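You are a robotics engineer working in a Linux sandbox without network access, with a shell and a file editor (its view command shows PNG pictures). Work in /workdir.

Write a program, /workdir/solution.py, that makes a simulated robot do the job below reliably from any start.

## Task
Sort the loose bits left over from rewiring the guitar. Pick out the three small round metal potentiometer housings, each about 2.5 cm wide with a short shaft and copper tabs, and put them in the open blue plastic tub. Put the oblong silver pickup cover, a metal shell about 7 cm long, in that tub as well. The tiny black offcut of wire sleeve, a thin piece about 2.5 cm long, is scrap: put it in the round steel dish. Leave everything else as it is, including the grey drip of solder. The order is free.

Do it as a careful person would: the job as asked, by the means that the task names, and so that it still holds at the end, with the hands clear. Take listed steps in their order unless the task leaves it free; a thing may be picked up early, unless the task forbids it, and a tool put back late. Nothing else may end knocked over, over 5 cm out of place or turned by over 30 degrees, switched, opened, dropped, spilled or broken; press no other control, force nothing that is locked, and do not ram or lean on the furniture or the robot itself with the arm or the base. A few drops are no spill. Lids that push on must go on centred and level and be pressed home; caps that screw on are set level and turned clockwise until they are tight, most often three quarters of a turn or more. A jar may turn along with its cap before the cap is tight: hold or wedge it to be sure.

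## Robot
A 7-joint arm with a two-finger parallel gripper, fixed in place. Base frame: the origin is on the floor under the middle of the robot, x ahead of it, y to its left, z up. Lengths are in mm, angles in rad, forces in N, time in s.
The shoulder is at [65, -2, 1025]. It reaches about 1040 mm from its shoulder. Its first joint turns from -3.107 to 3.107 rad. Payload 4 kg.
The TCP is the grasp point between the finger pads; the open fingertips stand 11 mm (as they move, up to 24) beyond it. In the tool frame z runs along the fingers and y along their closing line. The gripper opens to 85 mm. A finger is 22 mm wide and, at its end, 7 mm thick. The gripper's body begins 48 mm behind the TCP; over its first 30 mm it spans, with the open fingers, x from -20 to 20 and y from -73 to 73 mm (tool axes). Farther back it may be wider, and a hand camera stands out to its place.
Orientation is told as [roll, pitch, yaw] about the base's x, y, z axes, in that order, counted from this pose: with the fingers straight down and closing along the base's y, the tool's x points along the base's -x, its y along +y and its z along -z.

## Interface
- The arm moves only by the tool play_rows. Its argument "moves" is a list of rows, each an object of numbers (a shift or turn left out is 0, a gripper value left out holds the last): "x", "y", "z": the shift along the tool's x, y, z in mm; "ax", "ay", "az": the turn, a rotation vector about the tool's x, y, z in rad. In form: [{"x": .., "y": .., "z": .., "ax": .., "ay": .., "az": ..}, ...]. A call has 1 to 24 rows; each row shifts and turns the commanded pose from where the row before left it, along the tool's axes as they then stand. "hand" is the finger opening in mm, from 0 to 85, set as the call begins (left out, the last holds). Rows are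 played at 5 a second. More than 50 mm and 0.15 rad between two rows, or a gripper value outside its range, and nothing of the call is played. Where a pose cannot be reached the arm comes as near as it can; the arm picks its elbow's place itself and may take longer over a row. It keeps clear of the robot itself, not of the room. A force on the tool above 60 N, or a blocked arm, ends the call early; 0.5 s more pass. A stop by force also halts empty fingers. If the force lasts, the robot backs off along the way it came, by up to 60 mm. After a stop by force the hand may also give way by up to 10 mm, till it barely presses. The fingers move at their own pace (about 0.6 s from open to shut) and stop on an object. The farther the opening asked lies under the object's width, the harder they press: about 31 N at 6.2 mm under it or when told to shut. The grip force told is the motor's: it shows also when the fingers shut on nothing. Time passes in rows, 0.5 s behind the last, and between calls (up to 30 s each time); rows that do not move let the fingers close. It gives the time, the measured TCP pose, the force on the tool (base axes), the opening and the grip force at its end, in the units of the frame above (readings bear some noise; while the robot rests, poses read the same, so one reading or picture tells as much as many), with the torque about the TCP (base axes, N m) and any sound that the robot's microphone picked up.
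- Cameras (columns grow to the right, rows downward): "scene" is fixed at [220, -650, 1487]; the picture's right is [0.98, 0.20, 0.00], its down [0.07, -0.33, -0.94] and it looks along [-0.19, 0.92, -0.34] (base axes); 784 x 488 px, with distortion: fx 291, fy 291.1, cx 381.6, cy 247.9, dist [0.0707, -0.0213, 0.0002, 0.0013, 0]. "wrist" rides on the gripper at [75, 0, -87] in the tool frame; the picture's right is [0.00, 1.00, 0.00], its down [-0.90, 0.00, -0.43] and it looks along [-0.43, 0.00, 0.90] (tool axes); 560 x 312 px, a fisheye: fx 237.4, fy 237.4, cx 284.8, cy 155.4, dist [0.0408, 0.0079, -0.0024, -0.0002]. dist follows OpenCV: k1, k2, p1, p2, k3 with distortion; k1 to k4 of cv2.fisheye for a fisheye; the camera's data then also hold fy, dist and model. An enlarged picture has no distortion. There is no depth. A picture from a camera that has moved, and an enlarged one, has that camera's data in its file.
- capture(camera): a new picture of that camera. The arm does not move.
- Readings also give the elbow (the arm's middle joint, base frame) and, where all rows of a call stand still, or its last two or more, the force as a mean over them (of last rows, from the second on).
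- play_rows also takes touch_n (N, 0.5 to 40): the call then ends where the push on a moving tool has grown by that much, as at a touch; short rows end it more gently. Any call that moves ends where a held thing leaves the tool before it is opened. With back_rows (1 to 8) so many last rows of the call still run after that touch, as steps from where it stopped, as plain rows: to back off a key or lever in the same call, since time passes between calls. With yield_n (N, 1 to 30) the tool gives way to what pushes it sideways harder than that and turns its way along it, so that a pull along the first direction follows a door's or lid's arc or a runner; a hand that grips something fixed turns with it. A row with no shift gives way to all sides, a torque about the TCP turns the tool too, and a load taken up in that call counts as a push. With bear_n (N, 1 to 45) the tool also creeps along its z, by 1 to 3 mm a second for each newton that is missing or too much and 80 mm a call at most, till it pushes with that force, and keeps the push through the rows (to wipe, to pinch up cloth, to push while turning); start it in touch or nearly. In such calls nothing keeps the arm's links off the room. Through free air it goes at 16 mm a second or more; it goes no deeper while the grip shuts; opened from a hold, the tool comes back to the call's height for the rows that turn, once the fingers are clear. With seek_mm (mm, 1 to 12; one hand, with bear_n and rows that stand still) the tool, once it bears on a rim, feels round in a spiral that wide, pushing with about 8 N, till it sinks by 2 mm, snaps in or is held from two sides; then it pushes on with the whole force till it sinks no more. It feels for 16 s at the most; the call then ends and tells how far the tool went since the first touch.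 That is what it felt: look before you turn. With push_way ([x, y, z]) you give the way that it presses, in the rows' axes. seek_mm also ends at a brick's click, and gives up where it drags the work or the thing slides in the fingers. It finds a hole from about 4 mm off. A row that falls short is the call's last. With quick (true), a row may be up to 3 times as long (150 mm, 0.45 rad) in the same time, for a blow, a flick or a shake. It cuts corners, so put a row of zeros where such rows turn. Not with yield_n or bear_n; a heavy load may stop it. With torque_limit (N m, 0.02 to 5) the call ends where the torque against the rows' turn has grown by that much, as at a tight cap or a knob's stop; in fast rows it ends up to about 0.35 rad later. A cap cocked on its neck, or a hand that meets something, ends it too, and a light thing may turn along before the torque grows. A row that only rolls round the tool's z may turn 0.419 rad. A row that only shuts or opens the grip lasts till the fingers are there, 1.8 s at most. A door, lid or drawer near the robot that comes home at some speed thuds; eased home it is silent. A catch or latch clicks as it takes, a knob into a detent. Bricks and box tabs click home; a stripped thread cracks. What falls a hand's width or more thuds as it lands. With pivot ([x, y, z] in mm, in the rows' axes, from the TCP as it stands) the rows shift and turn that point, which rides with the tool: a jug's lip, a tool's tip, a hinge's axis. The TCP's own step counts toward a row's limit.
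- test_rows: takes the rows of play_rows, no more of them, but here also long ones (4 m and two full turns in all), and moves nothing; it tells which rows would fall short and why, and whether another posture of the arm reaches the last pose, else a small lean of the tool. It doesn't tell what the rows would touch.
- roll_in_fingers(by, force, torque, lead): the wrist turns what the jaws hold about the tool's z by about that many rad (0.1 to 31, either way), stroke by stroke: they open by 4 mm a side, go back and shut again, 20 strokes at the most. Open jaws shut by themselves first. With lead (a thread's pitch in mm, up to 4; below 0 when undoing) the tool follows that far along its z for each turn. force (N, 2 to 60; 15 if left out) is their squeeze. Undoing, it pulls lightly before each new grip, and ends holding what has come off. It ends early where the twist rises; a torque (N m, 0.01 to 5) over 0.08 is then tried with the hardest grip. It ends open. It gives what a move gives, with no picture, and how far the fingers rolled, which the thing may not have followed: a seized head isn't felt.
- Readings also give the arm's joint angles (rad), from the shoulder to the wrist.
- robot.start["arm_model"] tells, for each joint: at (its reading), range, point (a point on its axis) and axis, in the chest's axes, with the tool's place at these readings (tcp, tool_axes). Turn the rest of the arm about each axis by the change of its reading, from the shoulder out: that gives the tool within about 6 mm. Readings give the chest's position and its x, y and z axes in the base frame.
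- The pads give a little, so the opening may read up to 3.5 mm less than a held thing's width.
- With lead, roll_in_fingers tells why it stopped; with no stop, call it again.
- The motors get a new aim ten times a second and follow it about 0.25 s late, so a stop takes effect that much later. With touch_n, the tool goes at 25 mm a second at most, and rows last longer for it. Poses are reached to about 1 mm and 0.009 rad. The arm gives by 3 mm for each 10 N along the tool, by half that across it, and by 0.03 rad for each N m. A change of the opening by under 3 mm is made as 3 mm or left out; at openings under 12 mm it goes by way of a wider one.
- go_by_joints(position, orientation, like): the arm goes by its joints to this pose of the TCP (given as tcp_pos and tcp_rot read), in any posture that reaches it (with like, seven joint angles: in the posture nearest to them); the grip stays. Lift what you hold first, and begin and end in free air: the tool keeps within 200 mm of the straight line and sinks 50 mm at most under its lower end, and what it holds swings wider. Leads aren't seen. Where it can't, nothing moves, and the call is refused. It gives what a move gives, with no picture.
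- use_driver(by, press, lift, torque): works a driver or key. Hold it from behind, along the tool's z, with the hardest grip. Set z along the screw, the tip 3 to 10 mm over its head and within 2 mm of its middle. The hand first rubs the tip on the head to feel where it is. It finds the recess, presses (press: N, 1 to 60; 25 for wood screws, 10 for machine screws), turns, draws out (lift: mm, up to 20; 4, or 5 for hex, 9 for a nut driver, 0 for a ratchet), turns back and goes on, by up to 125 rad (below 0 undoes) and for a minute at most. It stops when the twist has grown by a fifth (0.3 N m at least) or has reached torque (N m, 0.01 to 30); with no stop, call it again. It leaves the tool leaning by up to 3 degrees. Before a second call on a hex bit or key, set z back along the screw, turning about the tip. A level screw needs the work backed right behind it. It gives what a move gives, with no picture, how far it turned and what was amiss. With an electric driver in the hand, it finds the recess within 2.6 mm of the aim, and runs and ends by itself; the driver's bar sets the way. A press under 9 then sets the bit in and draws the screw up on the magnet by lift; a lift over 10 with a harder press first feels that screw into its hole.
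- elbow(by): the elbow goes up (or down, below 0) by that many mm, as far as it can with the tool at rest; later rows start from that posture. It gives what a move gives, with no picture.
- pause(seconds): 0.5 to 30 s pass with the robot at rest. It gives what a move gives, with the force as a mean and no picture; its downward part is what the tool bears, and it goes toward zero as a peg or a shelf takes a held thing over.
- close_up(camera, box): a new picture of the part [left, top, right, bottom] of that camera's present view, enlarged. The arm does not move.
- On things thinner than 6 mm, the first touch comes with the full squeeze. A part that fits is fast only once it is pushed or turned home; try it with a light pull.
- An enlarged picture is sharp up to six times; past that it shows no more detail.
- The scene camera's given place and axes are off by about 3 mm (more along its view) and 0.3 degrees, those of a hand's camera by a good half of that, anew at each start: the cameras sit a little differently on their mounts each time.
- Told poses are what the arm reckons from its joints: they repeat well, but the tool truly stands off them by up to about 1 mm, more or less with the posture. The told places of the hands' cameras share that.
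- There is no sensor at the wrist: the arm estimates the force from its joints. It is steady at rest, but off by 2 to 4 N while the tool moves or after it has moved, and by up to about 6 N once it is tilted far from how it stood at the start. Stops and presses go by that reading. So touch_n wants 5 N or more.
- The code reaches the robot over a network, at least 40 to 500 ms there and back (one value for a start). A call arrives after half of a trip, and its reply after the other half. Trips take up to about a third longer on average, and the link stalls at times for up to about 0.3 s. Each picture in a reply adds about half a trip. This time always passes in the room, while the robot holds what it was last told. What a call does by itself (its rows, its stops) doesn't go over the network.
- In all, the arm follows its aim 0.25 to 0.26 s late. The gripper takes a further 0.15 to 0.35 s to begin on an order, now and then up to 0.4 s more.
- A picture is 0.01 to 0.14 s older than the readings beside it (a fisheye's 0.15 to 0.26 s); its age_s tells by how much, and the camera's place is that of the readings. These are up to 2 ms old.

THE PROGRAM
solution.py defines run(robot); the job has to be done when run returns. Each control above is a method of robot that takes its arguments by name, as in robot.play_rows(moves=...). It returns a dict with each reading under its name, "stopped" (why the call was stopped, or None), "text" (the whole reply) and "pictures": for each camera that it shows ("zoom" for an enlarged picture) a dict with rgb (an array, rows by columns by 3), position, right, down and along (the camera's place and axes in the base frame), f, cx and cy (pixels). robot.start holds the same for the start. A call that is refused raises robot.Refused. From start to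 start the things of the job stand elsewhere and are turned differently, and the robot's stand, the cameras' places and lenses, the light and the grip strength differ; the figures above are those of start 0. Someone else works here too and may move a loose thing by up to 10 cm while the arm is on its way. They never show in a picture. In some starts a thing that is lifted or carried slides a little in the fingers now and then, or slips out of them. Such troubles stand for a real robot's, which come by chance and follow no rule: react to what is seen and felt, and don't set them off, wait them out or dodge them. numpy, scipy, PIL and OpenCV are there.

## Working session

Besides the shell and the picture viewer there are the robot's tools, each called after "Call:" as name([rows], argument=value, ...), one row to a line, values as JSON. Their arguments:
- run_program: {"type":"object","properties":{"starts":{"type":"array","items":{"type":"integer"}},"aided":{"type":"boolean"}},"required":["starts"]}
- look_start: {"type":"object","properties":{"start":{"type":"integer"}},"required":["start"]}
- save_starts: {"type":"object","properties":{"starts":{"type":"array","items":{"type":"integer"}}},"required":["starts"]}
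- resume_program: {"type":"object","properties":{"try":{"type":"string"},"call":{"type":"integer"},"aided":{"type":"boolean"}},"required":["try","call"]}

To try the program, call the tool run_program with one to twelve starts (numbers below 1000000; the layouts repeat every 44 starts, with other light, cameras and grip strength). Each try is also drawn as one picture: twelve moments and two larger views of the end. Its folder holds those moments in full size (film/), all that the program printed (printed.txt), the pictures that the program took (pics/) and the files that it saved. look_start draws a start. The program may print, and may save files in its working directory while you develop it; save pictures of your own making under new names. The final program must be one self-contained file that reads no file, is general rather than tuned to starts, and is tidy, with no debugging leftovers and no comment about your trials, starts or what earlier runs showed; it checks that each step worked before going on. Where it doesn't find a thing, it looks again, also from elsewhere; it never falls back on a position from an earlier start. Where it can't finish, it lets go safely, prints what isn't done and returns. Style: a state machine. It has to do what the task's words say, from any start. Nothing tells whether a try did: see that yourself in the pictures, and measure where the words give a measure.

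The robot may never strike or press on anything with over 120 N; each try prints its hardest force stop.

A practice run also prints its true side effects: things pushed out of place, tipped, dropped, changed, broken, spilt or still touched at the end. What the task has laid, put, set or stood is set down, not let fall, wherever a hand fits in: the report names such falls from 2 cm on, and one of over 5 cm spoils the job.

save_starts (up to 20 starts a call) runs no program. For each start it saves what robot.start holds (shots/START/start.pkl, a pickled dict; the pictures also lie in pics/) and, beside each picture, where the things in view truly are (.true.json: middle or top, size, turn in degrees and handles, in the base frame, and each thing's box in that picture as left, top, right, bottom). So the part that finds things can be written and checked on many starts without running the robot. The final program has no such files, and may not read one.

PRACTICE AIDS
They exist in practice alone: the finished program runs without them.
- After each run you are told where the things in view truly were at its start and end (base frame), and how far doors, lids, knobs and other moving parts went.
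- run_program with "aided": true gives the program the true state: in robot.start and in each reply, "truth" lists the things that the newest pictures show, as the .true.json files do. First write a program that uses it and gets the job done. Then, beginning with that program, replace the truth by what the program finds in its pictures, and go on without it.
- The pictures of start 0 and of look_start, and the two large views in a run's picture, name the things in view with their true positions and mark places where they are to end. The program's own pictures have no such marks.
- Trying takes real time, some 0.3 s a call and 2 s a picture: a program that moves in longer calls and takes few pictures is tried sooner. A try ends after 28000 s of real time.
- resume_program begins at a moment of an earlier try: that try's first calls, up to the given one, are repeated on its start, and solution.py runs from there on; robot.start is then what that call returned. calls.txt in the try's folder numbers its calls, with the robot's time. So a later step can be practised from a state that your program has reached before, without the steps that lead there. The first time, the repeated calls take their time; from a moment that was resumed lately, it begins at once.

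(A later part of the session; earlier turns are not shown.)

Call:
run_program(starts=[704897,830401,612397,1027,279388,353167,804253,699385,20,239211,641436,7], aided=true)

```text
start 704897: the program ran to its end; ended at 19 s after 5 calls; force stops 0; side effects: extension cord was pushed out of place; extension cord is still touched; picture: runs/023_start704897/film.png
truly, at the start (base frame, mm): spare pot middle [690.0, 179.0, 770.0], turned -75.0 degrees; parts tub middle [330.0, 520.0, 782.0], turned -90.0 degrees; spare pot middle [662.0, 226.0, 770.0], turned 9.0 degrees; spare pot middle [509.0, 244.0, 770.0], turned -89.0 degrees; pickup cover middle [600.0, 250.0, 767.0], turned -100.0 degrees; sleeve offcut middle [703.0, 103.0, 762.0], turned 66.0 degrees; steel parts dish middle [350.0, 250.0, 781.0], turned 180.0 degrees; extension lead middle [155.0, 258.0, 1497.0]
truly, at the end (base frame, mm): spare pot middle [690.0, 179.0, 770.0], turned -75.0 degrees; parts tub middle [330.0, 520.0, 782.0], turned -90.0 degrees; spare pot middle [662.0, 226.0, 770.0], turned 9.0 degrees; spare pot middle [509.0, 244.0, 770.0], turned -89.0 degrees; pickup cover middle [600.0, 250.0, 767.0], turned -100.0 degrees; sleeve offcut middle [703.0, 103.0, 762.0], turned 66.0 degrees; steel parts dish middle [350.0, 250.0, 781.0], turned 180.0 degrees; dry tip sponge middle [464.0, 12.0, 811.0], turned 169.0 degrees; extension socket middle [394.0, 56.0, 783.0], turned -24.0 degrees; soldering iron plug middle [376.0, 14.0, 783.0], turned -24.0 degrees; soldering iron middle [447.0, -78.0, 835.0], turned -11.0 degrees; soldering stand middle [449.0, -64.0, 804.0], turned 169.0 degrees; soldering iron cord middle [497.0, -52.0, 768.0]; marker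 pen cap middle [284.0, -81.0, 767.0], turned -172.0 degrees; angled jack plug middle [443.0, 376.0, 766.0], turned 85.0 degrees; drill chuck middle [768.0, 317.0, 958.0], turned to 0.0 degrees (shut 0.0, open 360.0)
truly, parts that move: drill chuck turns from 0 (shut) to 360 (open) degrees: 0 at the start, 0 to 0 on the way, 0 at the end
survey [-1.213, 0.365, -1.819, 1.948, 0.609, 0.918, -0.579] []

start 830401: the program ran to its end; ended at 18 s after 5 calls; force stops 0; side effects: none; picture: runs/023_start830401/film.png
truly, at the start (base frame, mm): spare pot middle [706.0, 366.0, 770.0], turned 44.0 degrees; parts tub middle [330.0, 620.0, 782.0], turned -90.0 degrees; spare pot middle [457.0, 298.0, 770.0], turned 15.0 degrees; spare pot middle [769.0, 313.0, 770.0], turned 21.0 degrees; pickup cover middle [686.0, 216.0, 767.0], turned 70.0 degrees; steel parts dish middle [350.0, 350.0, 781.0], turned 180.0 degrees; extension lead middle [162.0, 375.0, 1498.0]; extension socket middle [368.0, 165.0, 784.0], turned -8.0 degrees
truly, at the end (base frame, mm): spare pot middle [706.0, 366.0, 770.0], turned 44.0 degrees; parts tub middle [330.0, 620.0, 782.0], turned -90.0 degrees; spare pot middle [457.0, 298.0, 770.0], turned 15.0 degrees; spare pot middle [769.0, 313.0, 770.0], turned 21.0 degrees; pickup cover middle [686.0, 216.0, 767.0], turned 70.0 degrees; sleeve offcut middle [862.0, 301.0, 762.0], turned -96.0 degrees; steel parts dish middle [350.0, 350.0, 781.0], turned 180.0 degrees; soldering iron middle [447.0, 22.0, 835.0], turned -11.0 degrees; dry tip sponge middle [464.0, 111.0, 811.0], turned 169.0 degrees; soldering stand middle [449.0, 36.0, 804.0], turned 169.0 degrees; soldering iron plug middle [360.0, 120.0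, 783.0], turned -7.0 degrees; extension socket middle [366.0, 165.0, 783.0], turned -7.0 degrees; soldering iron cord middle [497.0, 48.0, 767.0]; marker pen cap middle [284.0, 19.0, 767.0], turned -172.0 degrees; marker pen middle [290.0, -27.0, 766.0], turned -172.0 degrees; wiring jig middle [640.0, -160.0, 777.0], turned 180.0 degrees
survey [-1.21, 0.361, -1.815, 1.946, 0.609, 0.922, -0.578] []

start 612397: the program ran to its end; ended at 19 s after 5 calls; force stops 0; side effects: none; picture: runs/023_start612397/film.png
truly, at the start (base frame, mm): spare pot middle [656.0, 129.0, 770.0], turned 154.0 degrees; parts tub middle [330.0, 570.0, 782.0], turned -90.0 degrees; spare pot middle [458.0, 301.0, 770.0], turned 151.0 degrees; spare pot middle [522.0, 269.0, 770.0], turned -134.0 degrees; pickup cover middle [628.0, 291.0, 767.0], turned 5.0 degrees; sleeve offcut middle [873.0, 187.0, 762.0], turned -146.0 degrees; steel parts dish middle [350.0, 300.0, 781.0], turned 180.0 degrees; fourth string tuning peg middle [287.0, 721.0, 810.0], turned to 0.0 degrees (shut 0.0, open 360.0); angled jack plug middle [443.0, 426.0, 766.0], turned 85.0 degrees; fifth string tuning peg middle [327.0, 721.0, 808.0], turned to 0.0 degrees (shut 0.0, open 360.0); sixth string tuning peg middle [367.0, 721.0, 807.0], turned to 0.0 degrees (shut 0.0, open 360.0)
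truly, at the end (base frame, mm): spare pot middle [656.0, 129.0, 770.0], turned 154.0 degrees; parts tub middle [330.0, 570.0, 782.0], turned -90.0 degrees; spare pot middle [458.0, 301.0, 770.0], turned 151.0 degrees; spare pot middle [522.0, 269.0, 770.0], turned -134.0 degrees; pickup cover middle [628.0, 291.0, 767.0], turned 5.0 degrees; sleeve offcut middle [873.0, 187.0, 762.0], turned -146.0 degrees; steel parts dish middle [350.0, 300.0, 781.0], turned 180.0 degrees; dry tip sponge middle [464.0, 61.0, 811.0], turned 169.0 degrees; soldering iron middle [447.0, -28.0, 835.0], turned -11.0 degrees; extension socket middle [362.0, 118.0, 783.0], turned -9.0 degrees; soldering iron plug middle [354.0, 74.0, 783.0], turned -9.0 degrees; soldering stand middle [449.0, -14.0, 804.0], turned 169.0 degrees; soldering iron cord middle [497.0, -2.0, 767.0]; marker pen cap middle [284.0, -31.0, 767.0], turned -172.0 degrees; marker pen middle [290.0, -77.0, 766.0], turned -172.0 degrees; drill chuck middle [768.0, 367.0, 958.0], turned to 0.0 degrees (shut 0.0, open 360.0)
truly, parts that move: fourth string tuning peg turns from 0 (shut) to 360 (open) degrees: 0 at the start, 0 to 0 on the way, 0 at the end; fifth string tuning peg turns from 0 (shut) to 360 (open) degrees: 0 at the start, 0 to 0 on the way, 0 at the end; sixth string tuning peg turns from 0 (shut) to 360 (open) degrees: 0 at the start, 0 to 0 on the way, 0 at the end; drill chuck turns from 0 (shut) to 360 (open) degrees: 0 at the start, 0 to 0 on the way, 0 at the end
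survey [-1.208, 0.368, -1.82, 1.948, 0.62, 0.923, -0.592] []

start 1027: the program ran to its end; ended at 19 s after 5 calls; force stops 0; side effects: none; picture: runs/023_start1027/film.png
truly, at the start (base frame, mm): spare pot middle [775.0, 143.0, 770.0], turned 17.0 degrees; parts tub middle [380.0, 520.0, 782.0], turned -90.0 degrees; spare pot middle [760.0, 207.0, 770.0], turned 111.0 degrees; spare pot middle [536.0, 273.0, 770.0], turned -82.0 degrees; pickup cover middle [712.0, 140.0, 767.0], turned 102.0 degrees; sleeve offcut middle [753.0, -21.0, 762.0], turned 107.0 degrees; steel parts dish middle [400.0, 250.0, 781.0], turned 180.0 degrees; fourth string tuning peg middle [336.0, 671.0, 810.0], turned to 0.0 degrees (shut 0.0, open 360.0); angled jack plug middle [493.0, 376.0, 766.0], turned 85.0 degrees; fifth string tuning peg middle [376.0, 671.0, 808.0], turned to 0.0 degrees (shut 0.0, open 360.0); sixth string tuning peg middle [416.0, 672.0, 807.0], turned to 0.0 degrees (shut 0.0, open 360.0); extension lead middle [220.0, 279.0, 1498.0]; small pick bag middle [553.0, 478.0, 769.0], turned 175.0 degrees
truly, at the end (base frame, mm): spare pot middle [775.0, 143.0, 770.0], turned 17.0 degrees; parts tub middle [380.0, 520.0, 782.0], turned -90.0 degrees; spare pot middle [760.0, 207.0, 770.0], turned 111.0 degrees; spare pot middle [536.0, 273.0, 770.0], turned -82.0 degrees; pickup cover middle [712.0, 140.0, 767.0], turned 102.0 degrees; sleeve offcut middle [753.0, -21.0, 762.0], turned 107.0 degrees; steel parts dish middle [400.0, 250.0, 781.0], turned 180.0 degrees; dry tip sponge middle [514.0, 12.0, 811.0], turned 169.0 degrees; extension socket middle [411.0, 68.0, 783.0], turned -9.0 degrees; soldering iron plug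 middle [404.0, 24.0, 783.0], turned -9.0 degrees; soldering iron switch middle [492.0, -103.0, 846.0], slid to 0.0 (shut 0.0, open 8.0); soldering iron middle [497.0, -78.0, 835.0], turned -11.0 degrees; soldering stand middle [499.0, -64.0, 804.0], turned 169.0 degrees; soldering iron cord middle [547.0, -52.0, 767.0]; marker pen cap middle [334.0, -81.0, 767.0], turned -172.0 degrees; marker pen middle [340.0, -127.0, 766.0], turned -172.0 degrees
truly, parts that move: fourth string tuning peg turns from 0 (shut) to 360 (open) degrees: 0 at the start, 0 to 0 on the way, 0 at the end; fifth string tuning peg turns from 0 (shut) to 360 (open) degrees: 0 at the start, 0 to 0 on the way, 0 at the end; sixth string tuning peg turns from 0 (shut) to 360 (open) degrees: 0 at the start, 0 to 0 on the way, 0 at the end; soldering iron switch slides from 0 (shut) to 8 (open) mm: 0 at the start, 0 to 0 on the way, 0 at the end
survey [-1.213, 0.367, -1.822, 1.95, 0.616, 0.916, -0.586] []

start 279388: the program ran to its end; ended at 19 s after 5 calls; force stops 0; side effects: none; picture: runs/023_start279388/film.png
truly, at the start (base frame, mm): spare pot middle [547.0, 248.0, 770.0], turned -63.0 degrees; parts tub middle [330.0, 520.0, 782.0], turned -90.0 degrees; spare pot middle [636.0, 218.0, 770.0], turned 140.0 degrees; spare pot middle [656.0, 106.0, 770.0], turned -99.0 degrees; pickup cover middle [711.0, 185.0, 767.0], turned 132.0 degrees; sleeve offcut middle [613.0, 192.0, 762.0], turned -134.0 degrees; steel parts dish middle [350.0, 250.0, 781.0], turned 180.0 degrees; fourth string tuning peg middle [287.0, 671.0, 810.0], turned to 0.0 degrees (shut 0.0, open 360.0); fifth string tuning peg middle [327.0, 671.0, 808.0], turned to 0.0 degrees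 (shut 0.0, open 360.0); angled jack plug middle [443.0, 376.0, 766.0], turned 85.0 degrees; sixth string tuning peg middle [367.0, 671.0, 807.0], turned to 0.0 degrees (shut 0.0, open 360.0); small pick bag middle [503.0, 478.0, 769.0], turned 175.0 degrees; third string tuning peg middle [283.0, 772.0, 810.0], turned to -0.0 degrees (shut 0.0, open 360.0)
truly, at the end (base frame, mm): spare pot middle [547.0, 248.0, 770.0], turned -63.0 degrees; parts tub middle [330.0, 520.0, 782.0], turned -90.0 degrees; spare pot middle [636.0, 218.0, 770.0], turned 140.0 degrees; spare pot middle [656.0, 106.0, 770.0], turned -99.0 degrees; pickup cover middle [711.0, 185.0, 767.0], turned 132.0 degrees; sleeve offcut middle [613.0, 192.0, 762.0], turned -134.0 degrees; steel parts dish middle [350.0, 250.0, 781.0], turned 180.0 degrees; dry tip sponge middle [464.0, 11.0, 811.0], turned 169.0 degrees; extension socket middle [367.0, 66.0, 783.0], turned -11.0 degrees; soldering iron plug middle [358.0, 22.0, 783.0], turned -11.0 degrees; soldering iron middle [446.0, -78.0, 835.0], turned -11.0 degrees; soldering stand middle [449.0, -64.0, 804.0], turned 169.0 degrees; soldering iron cord middle [497.0, -52.0, 767.0]; marker pen cap middle [284.0, -81.0, 767.0], turned -172.0 degrees; angled jack plug middle [443.0, 376.0, 766.0], turned 85.0 degrees; drill chuck middle [768.0, 317.0, 958.0], turned to 0.0 degrees (shut 0.0, open 360.0)
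truly, parts that move: fourth string tuning peg turns from 0 (shut) to 360 (open) degrees: 0 at the start, 0 to 0 on the way, 0 at the end; fifth string tuning peg turns from 0 (shut) to 360 (open) degrees: 0 at the start, 0 to 0 on the way, 0 at the end; sixth string tuning peg turns from 0 (shut) to 360 (open) degrees: 0 at the start, 0 to 0 on the way, 0 at the end; third string tuning peg turns from 0 (shut) to 360 (open) degrees: -0 at the start, -0 to -0 on the way, -0 at the end; drill chuck turns from 0 (shut) to 360 (open) degrees: 0 at the start, 0 to 0 on the way, 0 at the end
survey [-1.222, 0.361, -1.827, 1.953, 0.616, 0.913, -0.588] []

start 353167: the program ran to its end; ended at 20 s after 5 calls; force stops 0; side effects: none; picture: runs/023_start353167/film.png
truly, at the start (base frame, mm): spare pot middle [549.0, 271.0, 770.0], turned -97.0 degrees; parts tub middle [380.0, 520.0, 782.0], turned -90.0 degrees; spare pot middle [702.0, 167.0, 770.0], turned 109.0 degrees; spare pot middle [701.0, 260.0, 770.0], turned 166.0 degrees; pickup cover middle [787.0, 160.0, 767.0], turned -74.0 degrees; steel parts dish middle [400.0, 250.0, 781.0], turned 180.0 degrees; angled jack plug middle [493.0, 376.0, 766.0], turned 85.0 degrees; fourth string tuning peg middle [337.0, 671.0, 810.0], turned to 0.0 degrees (shut 0.0, open 360.0); fifth string tuning peg middle [377.0, 671.0, 808.0], turned to 0.0 degrees (shut 0.0, open 360.0); sixth string tuning peg middle [417.0, 671.0, 807.0], turned to 0.0 degrees (shut 0.0, open 360.0); small pick bag middle [553.0, 478.0, 769.0], turned 175.0 degrees; extension socket middle [418.0, 65.0, 783.0], turned -10.0 degrees; guitar lead middle [597.0, 483.0, 764.0]
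truly, at the end (base frame, mm): spare pot middle [549.0, 271.0, 770.0], turned -97.0 degrees; parts tub middle [380.0, 520.0, 782.0], turned -90.0 degrees; spare pot middle [702.0, 167.0, 770.0], turned 109.0 degrees; spare pot middle [701.0, 260.0, 770.0], turned 166.0 degrees; pickup cover middle [787.0, 160.0, 767.0], turned -74.0 degrees; sleeve offcut middle [524.0, 224.0, 762.0], turned 105.0 degrees; steel parts dish middle [400.0, 250.0, 781.0], turned 180.0 degrees; dry tip sponge middle [514.0, 11.0, 811.0], turned 169.0 degrees; extension socket middle [411.0, 68.0, 783.0], turned -9.0 degrees; soldering iron plug middle [404.0, 24.0, 783.0], turned -9.0 degrees; soldering iron middle [496.0, -78.0, 835.0], turned -11.0 degrees; soldering stand middle [499.0, -64.0, 804.0], turned 169.0 degrees; soldering iron cord middle [547.0, -52.0, 767.0]; marker pen cap middle [334.0, -81.0, 767.0], turned -172.0 degrees; marker pen middle [340.0, -127.0, 766.0], turned -172.0 degrees; angled jack plug middle [493.0, 376.0, 766.0], turned 85.0 degrees
truly, parts that move: fourth string tuning peg turns from 0 (shut) to 360 (open) degrees: 0 at the start, 0 to 0 on the way, 0 at the end; fifth string tuning peg turns from 0 (shut) to 360 (open) degrees: 0 at the start, 0 to 0 on the way, 0 at the end; sixth string tuning peg turns from 0 (shut) to 360 (open) degrees: 0 at the start, 0 to 0 on the way, 0 at the end; drill chuck turns from 0 (shut) to 360 (open) degrees: 0 at the start, 0 to 0 on the way, 0 at the end
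survey [-1.21, 0.36, -1.817, 1.95, 0.614, 0.918, -0.585] []

start 804253: the program ran to its end; ended at 20 s after 5 calls; force stops 0; side effects: extension cord was pushed out of place; extension cord is still touched; picture: runs/023_start804253/film.png
truly, at the start (base frame, mm): spare pot middle [530.0, 360.0, 770.0], turned 180.0 degrees; parts tub middle [330.0, 620.0, 782.0], turned -90.0 degrees; spare pot middle [736.0, 346.0, 770.0], turned 165.0 degrees; spare pot middle [741.0, 282.0, 770.0], turned 164.0 degrees; pickup cover middle [680.0, 178.0, 767.0], turned 132.0 degrees; sleeve offcut middle [788.0, 220.0, 762.0], turned 56.0 degrees; steel parts dish middle [350.0, 350.0, 781.0], turned 180.0 degrees; extension lead middle [176.0, 370.0, 1495.0]; extension socket middle [368.0, 165.0, 783.0], turned -10.0 degrees; soldering iron plug middle [360.0, 120.0, 783.0], turned -10.0 degrees
truly, at the end (base frame, mm): spare pot middle [530.0, 360.0, 770.0], turned 180.0 degrees; parts tub middle [330.0, 620.0, 782.0], turned -90.0 degrees; spare pot middle [736.0, 346.0, 770.0], turned 165.0 degrees; spare pot middle [741.0, 282.0, 770.0], turned 164.0 degrees; pickup cover middle [680.0, 178.0, 767.0], turned 132.0 degrees; sleeve offcut middle [788.0, 220.0, 762.0], turned 56.0 degrees; steel parts dish middle [350.0, 350.0, 781.0], turned 180.0 degrees; soldering iron middle [447.0, 22.0, 835.0], turned -11.0 degrees; dry tip sponge middle [464.0, 111.0, 811.0], turned 169.0 degrees; soldering iron plug middle [384.0, 115.0, 785.0], turned -14.0 degrees; soldering stand middle [449.0, 36.0, 804.0], turned 169.0 degrees; extension socket middle [396.0, 158.0, 786.0], turned -14.0 degrees; soldering iron cord middle [498.0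, 47.0, 768.0]; marker pen cap middle [284.0, 19.0, 767.0], turned -172.0 degrees; marker pen middle [290.0, -27.0, 766.0], turned -172.0 degrees; wiring jig middle [640.0, -160.0, 777.0], turned 180.0 degrees
survey [-1.218, 0.365, -1.824, 1.955, 0.618, 0.913, -0.586] []

start 699385: the program ran to its end; ended at 19 s after 5 calls; force stops 0; side effects: none; picture: runs/023_start699385/film.png
truly, at the start (base frame, mm): spare pot middle [656.0, 129.0, 770.0], turned 155.0 degrees; parts tub middle [330.0, 570.0, 782.0], turned -90.0 degrees; spare pot middle [458.0, 301.0, 770.0], turned 151.0 degrees; spare pot middle [522.0, 269.0, 770.0], turned -133.0 degrees; pickup cover middle [628.0, 291.0, 767.0], turned 5.0 degrees; steel parts dish middle [350.0, 300.0, 781.0], turned 180.0 degrees; angled jack plug middle [443.0, 426.0, 766.0], turned 85.0 degrees; extension socket middle [368.0, 115.0, 783.0], turned -10.0 degrees; fourth string tuning peg middle [286.0, 721.0, 810.0], turned to 0.0 degrees (shut 0.0, open 360.0); fifth string tuning peg middle [326.0, 721.0, 808.0], turned to 0.0 degrees (shut 0.0, open 360.0); small pick bag middle [503.0, 528.0, 769.0], turned 175.0 degrees; extension lead middle [180.0, 306.0, 1494.0]; soldering iron plug middle [360.0, 71.0, 783.0], turned -10.0 degrees
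truly, at the end (base frame, mm): spare pot middle [656.0, 129.0, 770.0], turned 155.0 degrees; parts tub middle [330.0, 570.0, 782.0], turned -90.0 degrees; spare pot middle [458.0, 301.0, 770.0], turned 151.0 degrees; spare pot middle [522.0, 269.0, 770.0], turned -133.0 degrees; pickup cover middle [628.0, 291.0, 767.0], turned 5.0 degrees; steel parts dish middle [350.0, 300.0, 781.0], turned 180.0 degrees; dry tip sponge middle [464.0, 62.0, 811.0], turned 169.0 degrees; soldering iron middle [447.0, -28.0, 835.0], turned -11.0 degrees; extension socket middle [377.0, 108.0, 783.0], turned -18.0 degrees; soldering iron plug middle [363.0, 65.0, 783.0], turned -18.0 degrees; soldering stand middle [449.0, -14.0, 804.0], turned 169.0 degrees; soldering iron cord middle [496.0, -3.0, 767.0]; marker pen cap middle [284.0, -31.0, 767.0], turned -172.0 degrees; marker pen middle [290.0, -77.0, 766.0], turned -172.0 degrees; drill chuck middle [768.0, 367.0, 958.0], turned to 0.0 degrees (shut 0.0, open 360.0); angled jack plug middle [443.0, 426.0, 766.0], turned 85.0 degrees
truly, parts that move: fourth string tuning peg turns from 0 (shut) to 360 (open) degrees: 0 at the start, 0 to 0 on the way, 0 at the end; fifth string tuning peg turns from 0 (shut) to 360 (open) degrees: 0 at the start, 0 to 0 on the way, 0 at the end; drill chuck turns from 0 (shut) to 360 (open) degrees: 0 at the start, 0 to 0 on the way, 0 at the end
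survey [-1.216, 0.36, -1.824, 1.95, 0.613, 0.916, -0.585] []

start 20: the program ran to its end; ended at 19 s after 5 calls; force stops 0; side effects: none; picture: runs/023_start20/film.png
truly, at the start (base frame, mm): spare pot middle [804.0, 278.0, 770.0], turned -49.0 degrees; parts tub middle [380.0, 570.0, 782.0], turned -90.0 degrees; spare pot middle [690.0, 304.0, 770.0], turned 111.0 degrees; spare pot middle [708.0, 165.0, 770.0], turned -12.0 degrees; pickup cover middle [617.0, 282.0, 767.0], turned 33.0 degrees; steel parts dish middle [400.0, 300.0, 781.0], turned 180.0 degrees; angled jack plug middle [493.0, 426.0, 766.0], turned 85.0 degrees; extension socket middle [418.0, 115.0, 783.0], turned -10.0 degrees; small pick bag middle [553.0, 528.0, 769.0], turned 175.0 degrees; soldering iron plug middle [410.0, 70.0, 783.0], turned -10.0 degrees; fourth string tuning peg middle [337.0, 721.0, 810.0], turned to 0.0 degrees (shut 0.0, open 360.0); fifth string tuning peg middle [377.0, 721.0, 808.0], turned to 0.0 degrees (shut 0.0, open 360.0); sixth string tuning peg middle [417.0, 721.0, 807.0], turned to 0.0 degrees (shut 0.0, open 360.0); guitar lead middle [597.0, 533.0, 764.0]; dry tip sponge middle [514.0, 61.0, 811.0], turned 169.0 degrees
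truly, at the end (base frame, mm): spare pot middle [804.0, 278.0, 770.0], turned -49.0 degrees; parts tub middle [380.0, 570.0, 782.0], turned -90.0 degrees; spare pot middle [690.0, 304.0, 770.0], turned 111.0 degrees; spare pot middle [708.0, 165.0, 770.0], turned -12.0 degrees; pickup cover middle [617.0, 282.0, 767.0], turned 33.0 degrees; sleeve offcut middle [982.0, 280.0, 762.0], turned 56.0 degrees; steel parts dish middle [400.0, 300.0, 781.0], turned 180.0 degrees; dry tip sponge middle [514.0, 61.0, 811.0], turned 169.0 degrees; soldering iron middle [497.0, -28.0, 835.0], turned -11.0 degrees; extension socket middle [394.0, 117.0, 783.0], turned -8.0 degrees; soldering iron plug middle [387.0, 72.0, 783.0], turned -8.0 degrees; soldering stand middle [499.0, -14.0, 804.0], turned 169.0 degrees; soldering iron cord middle [545.0, -2.0, 767.0]; marker pen cap middle [334.0, -31.0, 767.0], turned -172.0 degrees; marker pen middle [340.0, -77.0, 766.0], turned -172.0 degrees; angled jack plug middle [493.0, 426.0, 766.0], turned 85.0 degrees
truly, parts that move: fourth string tuning peg turns from 0 (shut) to 360 (open) degrees: 0 at the start, 0 to 0 on the way, 0 at the end; fifth string tuning peg turns from 0 (shut) to 360 (open) degrees: 0 at the start, 0 to 0 on the way, 0 at the end; sixth string tuning peg turns from 0 (shut) to 360 (open) degrees: 0 at the start, 0 to 0 on the way, 0 at the end
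survey [-1.206, 0.368, -1.819, 1.948, 0.618, 0.923, -0.586] []

start 239211: the program ran to its end; ended at 19 s after 5 calls; force stops 0; side effects: none; picture: runs/023_start239211/film.png
truly, at the start (base frame, mm): spare pot middle [505.0, 345.0, 770.0], turned 49.0 degrees; parts tub middle [330.0, 620.0, 782.0], turned -90.0 degrees; spare pot middle [578.0, 335.0, 770.0], turned 86.0 degrees; spare pot middle [713.0, 329.0, 770.0], turned 35.0 degrees; pickup cover middle [637.0, 348.0, 767.0], turned -85.0 degrees; steel parts dish middle [350.0, 350.0, 781.0], turned 180.0 degrees; angled jack plug middle [443.0, 476.0, 766.0], turned 85.0 degrees; extension socket middle [368.0, 165.0, 783.0], turned -10.0 degrees; soldering iron plug middle [360.0, 120.0, 783.0], turned -10.0 degrees; dry tip sponge middle [464.0, 111.0, 811.0], turned 169.0 degrees; small pick bag middle [503.0, 578.0, 769.0], turned 175.0 degrees; extension lead middle [190.0, 355.0, 1494.0]
truly, at the end (base frame, mm): spare pot middle [505.0, 345.0, 770.0], turned 49.0 degrees; parts tub middle [330.0, 620.0, 782.0], turned -90.0 degrees; spare pot middle [578.0, 335.0, 770.0], turned 86.0 degrees; spare pot middle [713.0, 329.0, 770.0], turned 35.0 degrees; pickup cover middle [637.0, 348.0, 767.0], turned -85.0 degrees; steel parts dish middle [350.0, 350.0, 781.0], turned 180.0 degrees; soldering iron middle [447.0, 22.0, 835.0], turned -11.0 degrees; dry tip sponge middle [464.0, 111.0, 811.0], turned 169.0 degrees; soldering stand middle [449.0, 36.0, 804.0], turned 169.0 degrees; soldering iron plug middle [360.0, 121.0, 783.0], turned -11.0 degrees; extension socket middle [368.0, 165.0, 783.0], turned -11.0 degrees; soldering iron cord middle [497.0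, 48.0, 767.0]; marker pen cap middle [284.0, 19.0, 767.0], turned -172.0 degrees; marker pen middle [290.0, -27.0, 766.0], turned -172.0 degrees; wiring jig middle [640.0, -160.0, 777.0], turned 180.0 degrees
survey [-1.213, 0.363, -1.822, 1.951, 0.618, 0.916, -0.593] []

start 641436: the program ran to its end; ended at 18 s after 5 calls; force stops 0; side effects: none; picture: runs/023_start641436/film.png
truly, at the start (base frame, mm): spare pot middle [723.0, 232.0, 770.0], turned 102.0 degrees; parts tub middle [330.0, 570.0, 782.0], turned -90.0 degrees; spare pot middle [515.0, 314.0, 770.0], turned 158.0 degrees; spare pot middle [665.0, 133.0, 770.0], turned 176.0 degrees; pickup cover middle [671.0, 213.0, 767.0], turned 87.0 degrees; sleeve offcut middle [600.0, 232.0, 762.0], turned 15.0 degrees; steel parts dish middle [350.0, 300.0, 781.0], turned 180.0 degrees; extension lead middle [184.0, 308.0, 1494.0]; extension socket middle [368.0, 115.0, 783.0], turned -10.0 degrees; soldering iron plug middle [360.0, 70.0, 783.0], turned -10.0 degrees; angled jack plug middle [443.0, 426.0, 766.0], turned 85.0 degrees; dry tip sponge middle [464.0, 61.0, 811.0], turned 169.0 degrees
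truly, at the end (base frame, mm): spare pot middle [723.0, 232.0, 770.0], turned 102.0 degrees; parts tub middle [330.0, 570.0, 782.0], turned -90.0 degrees; spare pot middle [515.0, 314.0, 770.0], turned 158.0 degrees; spare pot middle [665.0, 133.0, 770.0], turned 176.0 degrees; pickup cover middle [671.0, 213.0, 767.0], turned 87.0 degrees; sleeve offcut middle [600.0, 232.0, 762.0], turned 15.0 degrees; steel parts dish middle [350.0, 300.0, 781.0], turned 180.0 degrees; dry tip sponge middle [464.0, 61.0, 811.0], turned 169.0 degrees; soldering iron middle [447.0, -28.0, 835.0], turned -11.0 degrees; extension socket middle [368.0, 115.0, 783.0], turned -11.0 degrees; soldering iron plug middle [360.0, 71.0, 783.0], turned -11.0 degrees; soldering stand middle [449.0, -14.0, 804.0], turned 169.0 degrees; soldering iron cord middle [497.0, -2.0, 767.0]; marker pen cap middle [284.0, -31.0, 767.0], turned -172.0 degrees; marker pen middle [290.0, -77.0, 766.0], turned -172.0 degrees; drill chuck middle [768.0, 367.0, 958.0], turned to 0.0 degrees (shut 0.0, open 360.0)
truly, parts that move: soldering iron switch slides from 0 (shut) to 8 (open) mm: 0 at the start, 0 to 0 on the way, 0 at the end; drill chuck turns from 0 (shut) to 360 (open) degrees: 0 at the start, 0 to 0 on the way, 0 at the end
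survey [-1.21, 0.37, -1.822, 1.95, 0.62, 0.922, -0.588] []

start 7: the program ran to its end; ended at 18 s after 5 calls; force stops 0; side effects: none; picture: runs/023_start7/film.png
truly, at the start (base frame, mm): spare pot middle [697.0, 321.0, 770.0], turned 86.0 degrees; parts tub middle [330.0, 570.0, 782.0], turned -90.0 degrees; spare pot middle [458.0, 299.0, 770.0], turned -105.0 degrees; spare pot middle [647.0, 255.0, 770.0], turned 53.0 degrees; pickup cover middle [738.0, 225.0, 767.0], turned 105.0 degrees; steel parts dish middle [350.0, 300.0, 781.0], turned 180.0 degrees; angled jack plug middle [443.0, 426.0, 766.0], turned 85.0 degrees; extension socket middle [368.0, 115.0, 783.0], turned -10.0 degrees; extension lead middle [194.0, 305.0, 1494.0]; soldering iron plug middle [360.0, 71.0, 783.0], turned -10.0 degrees; small pick bag middle [503.0, 528.0, 769.0], turned 175.0 degrees; dry tip sponge middle [464.0, 62.0, 811.0], turned 169.0 degrees
truly, at the end (base frame, mm): spare pot middle [697.0, 321.0, 770.0], turned 86.0 degrees; parts tub middle [330.0, 570.0, 782.0], turned -90.0 degrees; spare pot middle [458.0, 299.0, 770.0], turned -105.0 degrees; spare pot middle [647.0, 255.0, 770.0], turned 53.0 degrees; pickup cover middle [738.0, 225.0, 767.0], turned 105.0 degrees; sleeve offcut middle [880.0, 181.0, 762.0], turned 127.0 degrees; steel parts dish middle [350.0, 300.0, 781.0], turned 180.0 degrees; dry tip sponge middle [464.0, 62.0, 811.0], turned 169.0 degrees; soldering iron middle [447.0, -28.0, 835.0], turned -11.0 degrees; extension socket middle [366.0, 116.0, 783.0], turned -8.0 degrees; soldering iron plug middle [359.0, 71.0, 783.0], turned -8.0 degrees; soldering stand middle [449.0, -14.0, 804.0], turned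 169.0 degrees; soldering iron cord middle [497.0, -2.0, 767.0]; marker pen cap middle [284.0, -31.0, 767.0], turned -172.0 degrees; marker pen middle [290.0, -77.0, 766.0], turned -172.0 degrees; drill chuck middle [768.0, 367.0, 958.0], turned to 0.0 degrees (shut 0.0, open 360.0)
truly, parts that move: drill chuck turns from 0 (shut) to 360 (open) degrees: 0 at the start, 0 to 0 on the way, 0 at the end
survey [-1.211, 0.365, -1.822, 1.951, 0.621, 0.918, -0.588] []
```

```bash
cd /workdir && ls && cat solution.py | tail -60 && wc -l parts/*
```

```text
built.py
chk.sh
dev.py
e1.py
e2.py
e3.py
e4.py
ed.py
fake.txt
hand.py
m1.png
m2.png
parts
parts_v1
pics
probe_lib.py
runs
seg0.py
shots
solution.py
start0
t1.py
t10.py
t11.py
t12.py
t13.py
t14.py
t15.py
t2.py
t3.py
t4.py
t5.py
t6.py
t7.py
t8.py
t9.py
tab.py
v014.py
    def after_refusal(self, state):
        """The state that ends the job safely from here."""
        self.tries = {kind: MOST_TRIES * kind.count for kind in KINDS}
        self.reviewed = True
        if self.planner is None or state in (self.put_back, self.park):
            return self.report
        return self.put_back if self.arm.load else self.park

    def report(self):
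        for kind in KINDS:
            if self.sorted[kind] < kind.count:
                print(f"Not done: {kind.count - self.sorted[kind]} of {kind.count} {kind.name}(s) "
                      f"not seen in the {kind.home}.")
        if all(self.sorted[kind] == kind.count for kind in KINDS):
            print("Done: the pots and the cover are in the tub, the offcut is in the dish.")
        return None


def run(robot):
    np.set_printoptions(suppress=True, linewidth=200, legacy="1.25")  # DBG
    job = Job(robot)
    state = job.prepare
    while state:
        STATE[0] = state.__name__  # DBG
        log("==", state.__name__, job.arm.readings["clock"], len(RECORDS))  # DBG
        try:
            state = state()
        except robot.Refused as refusal:
            print(f"The robot refused a call: {refusal}")
            state = job.after_refusal(state)


RECORDS, STATE, LOG, TRACK = [], [""], [], []


def record(*things):
    RECORDS.append((STATE[0], *things))


def log(*things):
    LOG.append(" ".join(map(str, things)))


plain_run = run


def run(robot):
    try:
        plain_run(robot)
    finally:
        import pickle
        pickle.dump(RECORDS, open("records.pkl", "wb"))
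        pickle.dump(TRACK, open("track.pkl", "wb"))
        open("log.txt", "w").write("\n".join(LOG) + "\n")


def run(robot):
    job = Job(robot)
    s = job.prepare()
    print(s.__name__, job.arm.readings["joint angles"], LOG)
  146 parts/10_head.py
  101 parts/20_view.py
  306 parts/30_find.py
  167 parts/40_arm.py
  264 parts/50_plan.py
  394 parts/60_job.py
   24 parts/90_debug.py
 1402 total
```

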